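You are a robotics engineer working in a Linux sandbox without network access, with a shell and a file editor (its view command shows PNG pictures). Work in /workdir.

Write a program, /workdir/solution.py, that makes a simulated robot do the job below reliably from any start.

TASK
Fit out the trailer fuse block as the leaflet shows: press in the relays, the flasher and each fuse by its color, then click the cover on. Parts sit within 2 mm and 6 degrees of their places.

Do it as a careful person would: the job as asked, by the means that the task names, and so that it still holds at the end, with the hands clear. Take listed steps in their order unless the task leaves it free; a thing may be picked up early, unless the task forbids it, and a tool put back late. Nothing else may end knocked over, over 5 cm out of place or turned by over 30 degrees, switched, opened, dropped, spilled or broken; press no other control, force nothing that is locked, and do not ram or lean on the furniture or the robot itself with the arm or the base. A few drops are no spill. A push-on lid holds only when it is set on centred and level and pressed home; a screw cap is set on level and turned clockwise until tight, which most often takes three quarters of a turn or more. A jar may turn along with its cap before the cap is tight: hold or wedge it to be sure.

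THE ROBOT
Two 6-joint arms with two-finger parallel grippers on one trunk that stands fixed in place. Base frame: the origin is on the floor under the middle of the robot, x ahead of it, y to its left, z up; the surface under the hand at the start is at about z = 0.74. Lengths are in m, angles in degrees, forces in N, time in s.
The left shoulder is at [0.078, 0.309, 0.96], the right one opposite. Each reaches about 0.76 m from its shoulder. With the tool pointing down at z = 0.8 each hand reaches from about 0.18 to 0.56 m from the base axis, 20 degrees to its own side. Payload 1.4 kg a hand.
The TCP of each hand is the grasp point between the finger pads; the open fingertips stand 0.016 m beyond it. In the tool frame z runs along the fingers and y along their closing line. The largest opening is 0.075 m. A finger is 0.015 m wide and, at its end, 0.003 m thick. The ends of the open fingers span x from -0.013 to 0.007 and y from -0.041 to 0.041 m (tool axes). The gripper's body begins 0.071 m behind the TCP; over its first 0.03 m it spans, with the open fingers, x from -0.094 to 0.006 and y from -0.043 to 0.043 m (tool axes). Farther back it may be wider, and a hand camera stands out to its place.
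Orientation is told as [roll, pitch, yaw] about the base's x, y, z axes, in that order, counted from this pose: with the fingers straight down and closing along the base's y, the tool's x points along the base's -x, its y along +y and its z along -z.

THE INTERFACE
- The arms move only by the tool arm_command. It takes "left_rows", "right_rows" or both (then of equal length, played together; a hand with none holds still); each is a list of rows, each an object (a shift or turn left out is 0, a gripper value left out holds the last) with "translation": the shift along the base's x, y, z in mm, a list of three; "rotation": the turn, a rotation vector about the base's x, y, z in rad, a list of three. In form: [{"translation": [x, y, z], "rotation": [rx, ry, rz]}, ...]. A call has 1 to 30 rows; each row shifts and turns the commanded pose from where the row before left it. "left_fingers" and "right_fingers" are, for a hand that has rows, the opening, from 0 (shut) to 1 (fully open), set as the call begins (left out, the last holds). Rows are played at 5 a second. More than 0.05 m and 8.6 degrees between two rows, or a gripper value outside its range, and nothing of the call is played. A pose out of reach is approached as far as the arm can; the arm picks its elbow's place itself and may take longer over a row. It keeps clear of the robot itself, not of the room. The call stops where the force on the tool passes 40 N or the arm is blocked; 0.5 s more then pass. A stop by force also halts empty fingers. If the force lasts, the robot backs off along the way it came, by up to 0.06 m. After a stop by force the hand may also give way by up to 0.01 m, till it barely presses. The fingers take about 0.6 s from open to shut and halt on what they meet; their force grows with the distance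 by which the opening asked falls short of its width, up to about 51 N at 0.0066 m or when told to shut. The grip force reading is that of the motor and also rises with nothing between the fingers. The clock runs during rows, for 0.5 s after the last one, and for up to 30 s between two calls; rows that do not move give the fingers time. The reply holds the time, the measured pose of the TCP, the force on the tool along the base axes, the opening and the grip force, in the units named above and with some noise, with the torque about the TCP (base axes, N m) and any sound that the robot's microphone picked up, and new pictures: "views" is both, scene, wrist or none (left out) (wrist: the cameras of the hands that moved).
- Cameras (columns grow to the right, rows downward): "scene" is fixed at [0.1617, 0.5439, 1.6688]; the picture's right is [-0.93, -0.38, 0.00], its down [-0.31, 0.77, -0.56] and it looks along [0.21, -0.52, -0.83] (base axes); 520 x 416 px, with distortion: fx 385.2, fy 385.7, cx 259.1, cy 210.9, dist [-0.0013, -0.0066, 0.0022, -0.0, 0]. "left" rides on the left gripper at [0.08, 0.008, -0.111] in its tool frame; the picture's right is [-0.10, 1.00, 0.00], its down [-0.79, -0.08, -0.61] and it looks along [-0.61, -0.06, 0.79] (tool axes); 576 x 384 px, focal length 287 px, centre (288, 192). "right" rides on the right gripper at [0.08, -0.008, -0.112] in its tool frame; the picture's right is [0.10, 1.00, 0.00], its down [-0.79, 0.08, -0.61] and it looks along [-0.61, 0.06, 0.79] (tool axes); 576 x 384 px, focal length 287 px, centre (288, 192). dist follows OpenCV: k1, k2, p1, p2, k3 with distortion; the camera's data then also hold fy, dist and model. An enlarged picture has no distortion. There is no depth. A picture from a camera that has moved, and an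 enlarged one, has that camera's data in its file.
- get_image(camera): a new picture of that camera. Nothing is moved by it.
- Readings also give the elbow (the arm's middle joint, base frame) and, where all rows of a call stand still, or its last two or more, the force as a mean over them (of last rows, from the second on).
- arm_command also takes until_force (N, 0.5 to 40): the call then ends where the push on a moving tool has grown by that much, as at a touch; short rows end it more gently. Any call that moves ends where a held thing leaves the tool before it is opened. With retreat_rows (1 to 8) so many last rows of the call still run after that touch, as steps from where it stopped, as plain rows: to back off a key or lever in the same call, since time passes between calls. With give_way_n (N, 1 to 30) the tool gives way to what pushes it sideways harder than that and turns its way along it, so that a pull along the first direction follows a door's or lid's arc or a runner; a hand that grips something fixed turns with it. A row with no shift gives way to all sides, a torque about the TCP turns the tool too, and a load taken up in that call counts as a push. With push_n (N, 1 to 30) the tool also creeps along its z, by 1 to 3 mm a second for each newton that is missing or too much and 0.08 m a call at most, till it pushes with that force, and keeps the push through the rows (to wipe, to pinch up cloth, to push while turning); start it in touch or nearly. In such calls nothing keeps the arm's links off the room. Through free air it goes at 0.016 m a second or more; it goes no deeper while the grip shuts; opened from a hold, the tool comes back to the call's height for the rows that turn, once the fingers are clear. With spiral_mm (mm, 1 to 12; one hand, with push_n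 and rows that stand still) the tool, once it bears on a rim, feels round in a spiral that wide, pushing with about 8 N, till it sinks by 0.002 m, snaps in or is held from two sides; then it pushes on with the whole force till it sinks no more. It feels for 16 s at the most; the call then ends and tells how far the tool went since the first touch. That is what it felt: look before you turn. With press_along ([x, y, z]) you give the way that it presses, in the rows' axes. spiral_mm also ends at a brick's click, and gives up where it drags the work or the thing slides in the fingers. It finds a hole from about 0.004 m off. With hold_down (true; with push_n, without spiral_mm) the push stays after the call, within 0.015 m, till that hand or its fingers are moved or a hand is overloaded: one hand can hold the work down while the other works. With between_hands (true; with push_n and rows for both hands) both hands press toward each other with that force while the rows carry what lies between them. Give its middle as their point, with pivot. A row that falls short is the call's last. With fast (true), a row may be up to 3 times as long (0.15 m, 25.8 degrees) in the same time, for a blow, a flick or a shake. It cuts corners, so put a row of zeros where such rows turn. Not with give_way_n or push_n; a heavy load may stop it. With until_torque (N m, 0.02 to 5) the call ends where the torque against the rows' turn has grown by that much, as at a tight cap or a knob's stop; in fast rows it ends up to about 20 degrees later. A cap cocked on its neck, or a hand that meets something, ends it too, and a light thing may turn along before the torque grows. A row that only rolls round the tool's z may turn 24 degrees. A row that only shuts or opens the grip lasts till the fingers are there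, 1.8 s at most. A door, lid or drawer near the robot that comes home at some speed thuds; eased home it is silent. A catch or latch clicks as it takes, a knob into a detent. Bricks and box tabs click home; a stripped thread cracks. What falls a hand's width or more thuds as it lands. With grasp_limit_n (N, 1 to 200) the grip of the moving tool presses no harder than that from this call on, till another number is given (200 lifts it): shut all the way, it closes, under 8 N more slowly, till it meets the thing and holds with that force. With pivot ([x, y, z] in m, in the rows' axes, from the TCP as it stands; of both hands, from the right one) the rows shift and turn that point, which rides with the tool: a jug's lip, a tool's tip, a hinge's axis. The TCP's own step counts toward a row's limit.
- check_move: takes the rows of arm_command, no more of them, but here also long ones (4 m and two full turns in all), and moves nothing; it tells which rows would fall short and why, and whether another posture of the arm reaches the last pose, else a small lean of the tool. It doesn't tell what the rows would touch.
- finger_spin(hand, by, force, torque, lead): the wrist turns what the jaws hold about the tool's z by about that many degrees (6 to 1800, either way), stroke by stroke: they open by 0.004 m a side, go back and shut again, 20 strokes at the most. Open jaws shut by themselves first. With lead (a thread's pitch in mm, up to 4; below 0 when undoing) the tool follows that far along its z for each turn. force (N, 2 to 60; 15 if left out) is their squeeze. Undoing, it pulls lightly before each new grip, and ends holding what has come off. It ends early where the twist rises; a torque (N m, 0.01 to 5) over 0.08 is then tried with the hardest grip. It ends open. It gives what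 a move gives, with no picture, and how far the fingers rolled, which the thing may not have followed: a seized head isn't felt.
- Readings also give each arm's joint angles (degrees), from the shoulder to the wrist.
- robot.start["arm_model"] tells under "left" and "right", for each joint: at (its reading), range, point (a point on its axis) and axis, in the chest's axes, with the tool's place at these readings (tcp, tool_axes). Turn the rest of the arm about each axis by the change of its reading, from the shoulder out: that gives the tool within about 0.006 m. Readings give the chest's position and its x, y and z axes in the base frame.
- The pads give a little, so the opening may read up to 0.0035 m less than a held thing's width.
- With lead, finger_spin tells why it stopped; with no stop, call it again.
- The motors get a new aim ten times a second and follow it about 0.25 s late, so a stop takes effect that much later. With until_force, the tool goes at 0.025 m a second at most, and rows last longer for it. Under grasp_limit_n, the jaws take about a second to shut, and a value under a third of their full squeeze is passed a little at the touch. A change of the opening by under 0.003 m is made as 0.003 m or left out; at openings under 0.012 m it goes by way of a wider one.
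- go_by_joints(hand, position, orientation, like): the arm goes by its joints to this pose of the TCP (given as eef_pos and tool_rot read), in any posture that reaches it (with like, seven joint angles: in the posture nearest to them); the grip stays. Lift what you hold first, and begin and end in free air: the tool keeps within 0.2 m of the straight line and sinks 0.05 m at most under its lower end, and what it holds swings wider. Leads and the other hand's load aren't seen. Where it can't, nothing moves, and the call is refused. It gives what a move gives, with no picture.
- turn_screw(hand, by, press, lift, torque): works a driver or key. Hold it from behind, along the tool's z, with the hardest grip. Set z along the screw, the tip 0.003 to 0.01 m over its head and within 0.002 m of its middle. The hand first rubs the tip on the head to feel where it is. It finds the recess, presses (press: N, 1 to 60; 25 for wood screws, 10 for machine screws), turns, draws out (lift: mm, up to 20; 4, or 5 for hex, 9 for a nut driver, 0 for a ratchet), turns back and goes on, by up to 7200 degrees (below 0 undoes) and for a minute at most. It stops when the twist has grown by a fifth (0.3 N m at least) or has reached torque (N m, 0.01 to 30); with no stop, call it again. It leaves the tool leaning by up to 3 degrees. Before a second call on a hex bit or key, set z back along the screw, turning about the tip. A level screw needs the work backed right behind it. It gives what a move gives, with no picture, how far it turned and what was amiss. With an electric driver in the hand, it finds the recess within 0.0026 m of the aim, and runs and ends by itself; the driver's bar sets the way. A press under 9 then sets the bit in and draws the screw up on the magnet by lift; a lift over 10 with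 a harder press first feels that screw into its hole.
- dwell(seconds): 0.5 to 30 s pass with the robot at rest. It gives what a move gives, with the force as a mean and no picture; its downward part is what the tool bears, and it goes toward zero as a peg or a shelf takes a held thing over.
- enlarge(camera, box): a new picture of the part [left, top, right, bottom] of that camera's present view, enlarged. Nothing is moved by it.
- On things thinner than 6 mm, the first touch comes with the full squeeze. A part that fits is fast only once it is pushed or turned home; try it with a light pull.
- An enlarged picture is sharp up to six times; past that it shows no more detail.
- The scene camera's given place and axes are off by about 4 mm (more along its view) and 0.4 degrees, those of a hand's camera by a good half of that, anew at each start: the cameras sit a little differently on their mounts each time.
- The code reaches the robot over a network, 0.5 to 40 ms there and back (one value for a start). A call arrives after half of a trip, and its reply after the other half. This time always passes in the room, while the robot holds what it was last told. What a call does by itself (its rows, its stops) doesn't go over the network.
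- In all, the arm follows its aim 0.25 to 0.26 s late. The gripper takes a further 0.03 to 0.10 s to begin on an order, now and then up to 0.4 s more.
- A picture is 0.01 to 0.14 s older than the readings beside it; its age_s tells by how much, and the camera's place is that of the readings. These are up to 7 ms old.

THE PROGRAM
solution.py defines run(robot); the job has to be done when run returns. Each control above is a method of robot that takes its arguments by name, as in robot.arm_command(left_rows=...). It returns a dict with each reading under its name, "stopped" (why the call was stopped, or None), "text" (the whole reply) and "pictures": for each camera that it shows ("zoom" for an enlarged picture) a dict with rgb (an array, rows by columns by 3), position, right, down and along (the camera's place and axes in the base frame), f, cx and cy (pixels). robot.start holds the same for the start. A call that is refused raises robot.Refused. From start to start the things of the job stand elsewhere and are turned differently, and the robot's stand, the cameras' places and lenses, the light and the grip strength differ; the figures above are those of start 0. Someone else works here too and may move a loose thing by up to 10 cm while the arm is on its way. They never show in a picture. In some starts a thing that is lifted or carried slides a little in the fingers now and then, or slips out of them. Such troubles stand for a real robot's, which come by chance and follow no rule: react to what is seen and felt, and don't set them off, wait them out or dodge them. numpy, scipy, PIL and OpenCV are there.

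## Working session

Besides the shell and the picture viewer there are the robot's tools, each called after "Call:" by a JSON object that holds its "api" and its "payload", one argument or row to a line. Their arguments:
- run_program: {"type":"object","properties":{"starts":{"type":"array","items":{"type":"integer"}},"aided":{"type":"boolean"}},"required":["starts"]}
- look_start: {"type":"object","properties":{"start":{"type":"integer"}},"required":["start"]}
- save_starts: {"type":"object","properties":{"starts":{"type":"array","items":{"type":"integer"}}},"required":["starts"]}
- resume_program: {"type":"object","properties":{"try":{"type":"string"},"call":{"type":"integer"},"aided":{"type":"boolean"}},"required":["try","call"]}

Start 0 reads:
clock: 0.0
left_eef_pos: [0.2754, 0.4417, 0.9631]
left_tool_rot: [0.4, 0.8, 0.6]
left_wrist_force: [-0.4, -0.2, -0.2]
left_ft_torque: [0.01, 0.0, 0.04]
left_finger_gap: 0.075
left_grasp_force: 0.2
left_joint angles: [-28.3, 5.8, 0.0, 102.5, 72.2, 90.8, -27.7]
left_elbow: [0.1009, 0.3219, 1.2228]
right_eef_pos: [0.2976, -0.1516, 0.9654]
right_tool_rot: [0.8, 0.2, 0.5]
right_wrist_force: [-1.4, 0.8, 0.3]
right_ft_torque: [0.0, 0.0, -0.01]
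right_finger_gap: 0.075
right_grasp_force: 0.1
right_joint angles: [27.5, 10.0, 0.0, 97.1, 72.7, 89.3, 27.0]
right_elbow: [0.1178, -0.2699, 1.22]
chest position: [0.0001, -0.0001, 0.96]
chest axes: [[1.0, 0.0, 0.0], [0.0, 1.0, 0.0], [0.0, 0.0, 1.0]]
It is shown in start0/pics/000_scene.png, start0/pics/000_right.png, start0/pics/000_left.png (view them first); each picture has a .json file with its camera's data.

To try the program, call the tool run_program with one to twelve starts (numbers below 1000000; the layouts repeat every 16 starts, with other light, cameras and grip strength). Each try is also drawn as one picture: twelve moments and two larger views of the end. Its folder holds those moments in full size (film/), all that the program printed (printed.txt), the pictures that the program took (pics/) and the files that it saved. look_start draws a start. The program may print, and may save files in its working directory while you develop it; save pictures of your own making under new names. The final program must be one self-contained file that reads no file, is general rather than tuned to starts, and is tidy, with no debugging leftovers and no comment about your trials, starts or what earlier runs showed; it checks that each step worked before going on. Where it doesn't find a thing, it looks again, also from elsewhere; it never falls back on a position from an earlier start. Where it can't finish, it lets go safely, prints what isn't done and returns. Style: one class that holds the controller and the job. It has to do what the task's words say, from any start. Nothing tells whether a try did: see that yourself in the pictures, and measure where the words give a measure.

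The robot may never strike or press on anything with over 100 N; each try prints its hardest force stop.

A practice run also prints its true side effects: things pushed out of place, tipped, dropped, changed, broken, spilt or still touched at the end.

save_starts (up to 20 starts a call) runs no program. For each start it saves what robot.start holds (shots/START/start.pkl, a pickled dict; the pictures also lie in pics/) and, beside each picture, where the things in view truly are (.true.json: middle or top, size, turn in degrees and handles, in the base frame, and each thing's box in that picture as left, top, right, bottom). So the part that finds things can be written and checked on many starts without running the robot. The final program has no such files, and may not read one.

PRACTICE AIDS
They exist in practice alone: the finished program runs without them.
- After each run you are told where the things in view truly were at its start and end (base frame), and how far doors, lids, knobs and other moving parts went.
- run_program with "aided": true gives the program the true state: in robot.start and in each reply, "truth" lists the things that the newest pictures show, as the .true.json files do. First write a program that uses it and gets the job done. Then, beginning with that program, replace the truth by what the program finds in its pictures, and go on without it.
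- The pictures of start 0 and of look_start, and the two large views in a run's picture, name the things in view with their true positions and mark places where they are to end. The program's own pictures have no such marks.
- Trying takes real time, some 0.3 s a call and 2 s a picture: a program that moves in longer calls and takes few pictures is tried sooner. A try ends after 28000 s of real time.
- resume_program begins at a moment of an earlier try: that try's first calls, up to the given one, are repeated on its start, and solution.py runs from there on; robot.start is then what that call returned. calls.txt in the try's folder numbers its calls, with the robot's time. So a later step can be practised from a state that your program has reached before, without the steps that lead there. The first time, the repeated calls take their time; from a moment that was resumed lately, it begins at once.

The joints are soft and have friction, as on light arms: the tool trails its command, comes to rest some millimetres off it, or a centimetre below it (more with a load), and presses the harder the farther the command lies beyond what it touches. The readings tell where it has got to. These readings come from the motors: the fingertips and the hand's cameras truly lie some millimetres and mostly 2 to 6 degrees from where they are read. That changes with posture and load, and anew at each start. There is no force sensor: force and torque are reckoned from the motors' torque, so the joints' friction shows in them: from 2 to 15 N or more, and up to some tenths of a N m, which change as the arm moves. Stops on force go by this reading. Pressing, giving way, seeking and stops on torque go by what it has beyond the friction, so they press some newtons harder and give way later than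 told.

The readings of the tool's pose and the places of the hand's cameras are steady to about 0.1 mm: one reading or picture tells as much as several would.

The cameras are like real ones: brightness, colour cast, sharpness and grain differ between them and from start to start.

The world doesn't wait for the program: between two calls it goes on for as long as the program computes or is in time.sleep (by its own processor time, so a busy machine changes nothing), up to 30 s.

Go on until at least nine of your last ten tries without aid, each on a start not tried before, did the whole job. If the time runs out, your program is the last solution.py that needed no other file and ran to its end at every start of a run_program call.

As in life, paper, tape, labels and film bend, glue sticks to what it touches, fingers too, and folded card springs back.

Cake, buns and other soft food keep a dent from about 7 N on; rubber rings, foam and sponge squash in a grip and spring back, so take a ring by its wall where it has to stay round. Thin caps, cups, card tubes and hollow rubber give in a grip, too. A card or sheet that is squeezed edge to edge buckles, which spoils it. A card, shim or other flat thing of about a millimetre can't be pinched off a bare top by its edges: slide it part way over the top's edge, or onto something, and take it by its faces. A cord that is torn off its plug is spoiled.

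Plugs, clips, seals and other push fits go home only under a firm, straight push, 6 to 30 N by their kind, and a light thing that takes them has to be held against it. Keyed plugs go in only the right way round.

```bash
cd /workdir; ls -laR . | head -50; for f in start0/pics/*.json; do echo $f; cat $f; echo; done; nproc; python3 -V
```

```text
.:
total 16
drwxr-xr-x  4 agent agent 4096 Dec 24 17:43 .
drwxr-xr-x 22 root  root  4096 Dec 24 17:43 ..
drwxr-xr-x  2 agent agent 4096 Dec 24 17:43 pics
drwxr-xr-x  3 agent agent 4096 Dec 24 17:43 start0

./pics:
total 8
drwxr-xr-x 2 agent agent 4096 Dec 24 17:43 .
drwxr-xr-x 4 agent agent 4096 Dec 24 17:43 ..

./start0:
total 12
drwxr-xr-x 3 agent agent 4096 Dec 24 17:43 .
drwxr-xr-x 4 agent agent 4096 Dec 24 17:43 ..
drwxr-xr-x 2 agent agent 4096 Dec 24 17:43 pics

./start0/pics:
total 932
drwxr-xr-x 2 agent agent   4096 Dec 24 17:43 .
drwxr-xr-x 3 agent agent   4096 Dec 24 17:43 ..
-rw-r--r-- 1 agent agent    199 Jan  1  1970 000_left.json
-rw-r--r-- 1 agent agent 227502 Jan  1  1970 000_left.png
-rw-r--r-- 1 agent agent    195 Jan  1  1970 000_right.json
-rw-r--r-- 1 agent agent 327958 Jan  1  1970 000_right.png
-rw-r--r-- 1 agent agent    273 Jan  1  1970 000_scene.json
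-rw-r--r-- 1 agent agent 368941 Jan  1  1970 000_scene.png
start0/pics/000_left.json
{"position": [0.1952, 0.4472, 1.0732], "right": [0.0868, 0.9962, 0.0056], "down": [0.7966, -0.0728, 0.6001], "along": [0.5982, -0.0476, -0.7999], "f": 286.6, "cx": 288.0, "cy": 192.0, "age_s": 0.044}
start0/pics/000_right.json
{"position": [0.2189, -0.1606, 1.078], "right": [-0.1059, 0.9943, 0.0136], "down": [0.788, 0.0757, 0.611], "along": [0.6065, 0.0755, -0.7915], "f": 286.6, "cx": 288.0, "cy": 192.0, "age_s": 0.02}
start0/pics/000_scene.json
{"position": [0.1617, 0.5439, 1.6688], "right": [-0.9265, -0.3764, 0.0], "down": [-0.3124, 0.769, -0.5577], "along": [0.2099, -0.5167, -0.83], "f": 385.2, "cx": 259.1, "cy": 210.9, "fy": 385.7, "dist": [-0.0013, -0.0066, 0.0022, -0.0, 0], "model": "radial", "age_s": 0.017}
2
Python 3.13.15
```

View /workdir/start0/pics/000_scene.png

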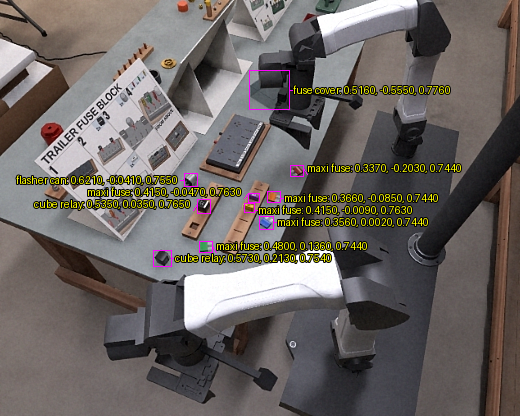

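View /workdir/start0/pics/000_right.png

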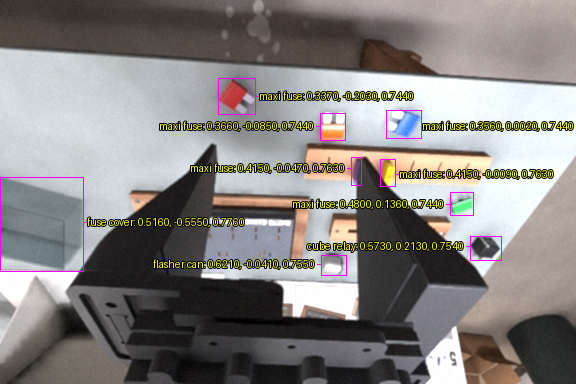

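View /workdir/start0/pics/000_left.png

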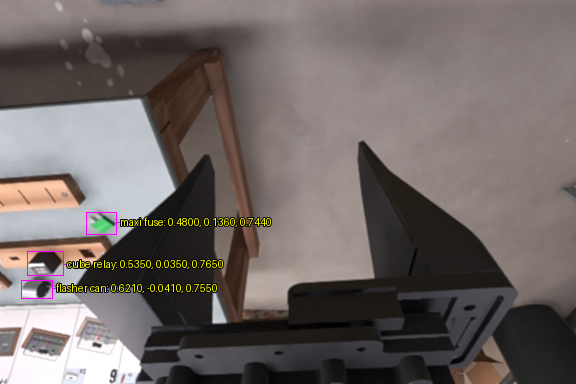

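Call:
{"api": "save_starts", "payload": {
  "starts": [0,1,2,3,4,5,6,7,8,9,10,11,12,13,14,15]
}}

```text
shots/0: start.pkl, pics/000_scene.true.json, pics/000_right.true.json, pics/000_left.true.json
shots/1: start.pkl, pics/000_scene.true.json, pics/000_right.true.json, pics/000_left.true.json
shots/2: start.pkl, pics/000_scene.true.json, pics/000_right.true.json, pics/000_left.true.json
shots/3: start.pkl, pics/000_scene.true.json, pics/000_right.true.json, pics/000_left.true.json
shots/4: start.pkl, pics/000_scene.true.json, pics/000_right.true.json, pics/000_left.true.json
shots/5: start.pkl, pics/000_scene.true.json, pics/000_right.true.json, pics/000_left.true.json
shots/6: start.pkl, pics/000_scene.true.json, pics/000_right.true.json, pics/000_left.true.json
shots/7: start.pkl, pics/000_scene.true.json, pics/000_right.true.json, pics/000_left.true.json
shots/8: start.pkl, pics/000_scene.true.json, pics/000_right.true.json, pics/000_left.true.json
shots/9: start.pkl, pics/000_scene.true.json, pics/000_right.true.json, pics/000_left.true.json
shots/10: start.pkl, pics/000_scene.true.json, pics/000_right.true.json, pics/000_left.true.json
shots/11: start.pkl, pics/000_scene.true.json, pics/000_right.true.json, pics/000_left.true.json
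shots/12: start.pkl, pics/000_scene.true.json, pics/000_right.true.json, pics/000_left.true.json
shots/13: start.pkl, pics/000_scene.true.json, pics/000_right.true.json, pics/000_left.true.json
shots/14: start.pkl, pics/000_scene.true.json, pics/000_right.true.json, pics/000_left.true.json
shots/15: start.pkl, pics/000_scene.true.json, pics/000_right.true.json, pics/000_left.true.json
```

```bash
cd /workdir; ls shots/0/pics; cat shots/0/pics/000_scene.true.json; echo; python3 -c "
import pickle
d=pickle.load(open('shots/0/start.pkl','rb'))
for k,v in d.items():
    if k=='pictures':
        for c,p in v.items(): print(c,{a:(b if a!='rgb' else b.shape) for a,b in p.items()})
    else: print(k,':',v)
"; pip list 2>/dev/null; free -g
```

```text
000_left.json
000_left.png
000_left.true.json
000_right.json
000_right.png
000_right.true.json
000_scene.json
000_scene.png
000_scene.true.json
{"time_s": 0.0, "things": [{"name": "maxi fuse", "centre": [0.415, -0.009, 0.763], "size": [0.009, 0.029, 0.034], "yaw": -90.0, "tilt": 0, "foot_top_z": [0.745, 0.78], "box": [244, 203, 254, 212]}, {"name": "maxi fuse", "centre": [0.48, 0.136, 0.744], "size": [0.009, 0.029, 0.034], "yaw": -150.0, "tilt": 88, "foot_top_z": [0.739, 0.749], "box": [199, 241, 212, 252]}, {"name": "maxi fuse", "centre": [0.337, -0.203, 0.744], "size": [0.009, 0.029, 0.034], "yaw": 54.0, "tilt": 88, "foot_top_z": [0.739, 0.749], "box": [290, 165, 303, 176]}, {"name": "maxi fuse", "centre": [0.366, -0.085, 0.744], "size": [0.009, 0.029, 0.034], "yaw": -177.0, "tilt": 88, "foot_top_z": [0.739, 0.749], "box": [267, 191, 280, 202]}, {"name": "maxi fuse", "centre": [0.356, 0.002, 0.744], "size": [0.009, 0.029, 0.034], "yaw": -105.0, "tilt": 88, "foot_top_z": [0.739, 0.749], "box": [259, 216, 273, 229]}, {"name": "maxi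 fuse", "centre": [0.415, -0.047, 0.763], "size": [0.009, 0.029, 0.034], "yaw": -90.0, "tilt": 0, "foot_top_z": [0.745, 0.78], "box": [248, 193, 259, 202]}, {"name": "cube relay", "centre": [0.573, 0.213, 0.754], "size": [0.028, 0.028, 0.037], "yaw": -8.0, "tilt": 90, "foot_top_z": [0.74, 0.768], "box": [153, 250, 171, 266]}, {"name": "cube relay", "centre": [0.535, 0.035, 0.765], "size": [0.028, 0.028, 0.037], "yaw": -90.0, "tilt": 0, "foot_top_z": [0.747, 0.784], "box": [197, 199, 210, 213]}, {"name": "flasher can", "centre": [0.621, -0.041, 0.755], "size": [0.031, 0.031, 0.041], "yaw": -15.0, "tilt": 91, "foot_top_z": [0.734, 0.777], "box": [184, 173, 197, 186]}, {"name": "fuse cover", "centre": [0.516, -0.555, 0.776], "size": [0.217, 0.111, 0.072], "yaw": 70.0, "tilt": 0, "foot_top_z": [0.74, 0.812], "box": [249, 70, 289, 109]}]}
stopped : None
text : clock: 0.0
left_eef_pos: [0.2754, 0.4417, 0.9631]
left_tool_rot: [0.4, 0.8, 0.6]
left_wrist_force: [-0.4, -0.2, -0.2]
left_ft_torque: [0.01, 0.0, 0.04]
left_finger_gap: 0.075
left_grasp_force: 0.2
left_joint angles: [-28.3, 5.8, 0.0, 102.5, 72.2, 90.8, -27.7]
left_elbow: [0.1009, 0.3219, 1.2228]
right_eef_pos: [0.2976, -0.1516, 0.9654]
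right_tool_rot: [0.8, 0.2, 0.5]
right_wrist_force: [-1.4, 0.8, 0.3]
right_ft_torque: [0.0, 0.0, -0.01]
right_finger_gap: 0.075
right_grasp_force: 0.1
right_joint angles: [27.5, 10.0, 0.0, 97.1, 72.7, 89.3, 27.0]
right_elbow: [0.1178, -0.2699, 1.22]
chest position: [0.0001, -0.0001, 0.96]
chest axes: [[1.0, 0.0, 0.0], [0.0, 1.0, 0.0], [0.0, 0.0, 1.0]]
clock : 0.0
left_eef_pos : [0.2754, 0.4417, 0.9631]
left_tool_rot : [0.4, 0.8, 0.6]
left_wrist_force : [-0.4, -0.2, -0.2]
left_ft_torque : [0.01, 0.0, 0.04]
left_finger_gap : 0.075
left_grasp_force : 0.2
left_joint angles : [-28.3, 5.8, 0.0, 102.5, 72.2, 90.8, -27.7]
left_elbow : [0.1009, 0.3219, 1.2228]
right_eef_pos : [0.2976, -0.1516, 0.9654]
right_tool_rot : [0.8, 0.2, 0.5]
right_wrist_force : [-1.4, 0.8, 0.3]
right_ft_torque : [0.0, 0.0, -0.01]
right_finger_gap : 0.075
right_grasp_force : 0.1
right_joint angles : [27.5, 10.0, 0.0, 97.1, 72.7, 89.3, 27.0]
right_elbow : [0.1178, -0.2699, 1.22]
chest position : [0.0001, -0.0001, 0.96]
chest axes : [[1.0, 0.0, 0.0], [0.0, 1.0, 0.0], [0.0, 0.0, 1.0]]
scene {'position': array([0.1617, 0.5439, 1.6688]), 'right': array([-0.9265, -0.3764,  0.    ]), 'down': array([-0.3124,  0.769 , -0.5577]), 'along': array([ 0.2099, -0.5167, -0.83  ]), 'f': 385.2, 'cx': 259.1, 'cy': 210.9, 'fy': 385.7, 'dist': array([-0.0013, -0.0066,  0.0022, -0.    ,  0.    ]), 'model': 'radial', 'age_s': 0.017, 'rgb': (416, 520, 3)}
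right {'position': array([ 0.2189, -0.1606,  1.078 ]), 'right': array([-0.1059,  0.9943,  0.0136]), 'down': array([0.788 , 0.0757, 0.611 ]), 'along': array([ 0.6065,  0.0755, -0.7915]), 'f': 286.6, 'cx': 288.0, 'cy': 192.0, 'age_s': 0.02, 'rgb': (384, 576, 3)}
left {'position': array([0.1952, 0.4472, 1.0732]), 'right': array([0.0868, 0.9962, 0.0056]), 'down': array([ 0.7966, -0.0728,  0.6001]), 'along': array([ 0.5982, -0.0476, -0.7999]), 'f': 286.6, 'cx': 288.0, 'cy': 192.0, 'age_s': 0.044, 'rgb': (384, 576, 3)}
arm_model : {'left': {'at': [-28.3, 5.79, 0.0, 102.53, 72.23, 90.76, -27.66], 'range': [[-148.0, 173.0], [-88.0, 118.0], [0.0, 0.0], [2.0, 175.0], [-88.0, 88.0], [2.0, 178.0], [-118.0, 118.0]], 'point': [[0.06, 0.3, -0.0409], [0.0776, 0.3095, 0.0], [0.0776, 0.3095, 0.0], [0.1011, 0.3221, 0.2627], [0.3225, 0.4413, 0.2426], [0.3566, 0.4597, 0.1682], [0.3213, 0.4412, 0.1333]], 'axis': [[0.0, 0.0, -1.0], [-0.4741, 0.8805, 0.0], [0.0, 0.0, 0.0], [-0.4741, 0.8805, 0.0], [-0.4741, 0.8805, 0.0], [0.8804, 0.4741, -0.0096], [0.0147, -0.0071, 0.9999]], 'slides': [False, False, False, False, False, False, False], 'tcp': [0.2754, 0.4417, 0.003], 'tool_axes': [[-0.9998, -0.0111, 0.0146], [-0.011, 0.9999, 0.0073], [-0.0147, 0.0071, -0.9999]]}, 'right': {'at': [27.46, 9.98, 0.0, 97.07, 72.75, 89.26, 26.98], 'range': [[-148.0, 173.0], [-88.0, 118.0], [0.0, 0.0], [2.0, 175.0], [-88.0, 88.0], [2.0, 178.0], [-118.0, 118.0]], 'point': [[0.06, -0.3, -0.0409], [0.0777, -0.2908, 0.0], [0.0777, -0.2908, 0.0], [0.1183, -0.2697, 0.26], [0.3418, -0.1535, 0.2455], [0.3771, -0.1352, 0.1717], [0.3419, -0.153, 0.1362]], 'axis': [[0.0, 0.0, 1.0], [-0.4612, 0.8873, 0.0], [0.0, 0.0, 0.0], [-0.4612, 0.8873, 0.0], [-0.4612, 0.8873, 0.0], [-0.8873, -0.4612, -0.0035], [-0.0028, 0.0131, -0.9999]], 'slides':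 [False, False, False, False, False, False, False], 'tcp': [0.2975, -0.1516, 0.0054], 'tool_axes': [[-1.0, -0.0084, 0.0027], [-0.0084, 0.9999, 0.0132], [-0.0028, 0.0131, -0.9999]]}}
               total        used        free      shared  buff/cache   available
Mem:               3           0           3           0           0           3
Swap:              0           0           0
```

```bash
cd /workdir; mkdir -p v; python3 -c "
import pickle,cv2,numpy as np
for g in range(4):
    ims=[]
    for s in range(4*g,4*g+4):
        d=pickle.load(open(f'shots/{s}/start.pkl','rb'))
        im=cv2.resize(d['pictures']['scene']['rgb'][:,:,::-1],None,fx=1.6,fy=1.6,interpolation=cv2.INTER_CUBIC)
        cv2.putText(im,str(s),(10,30),0,1,(0,255,255),2)
        ims.append(im)
    cv2.imwrite(f'v/sc{g}.png',np.vstack([np.hstack(ims[:2]),np.hstack(ims[2:])]))
"
```

```text
(no output)
```

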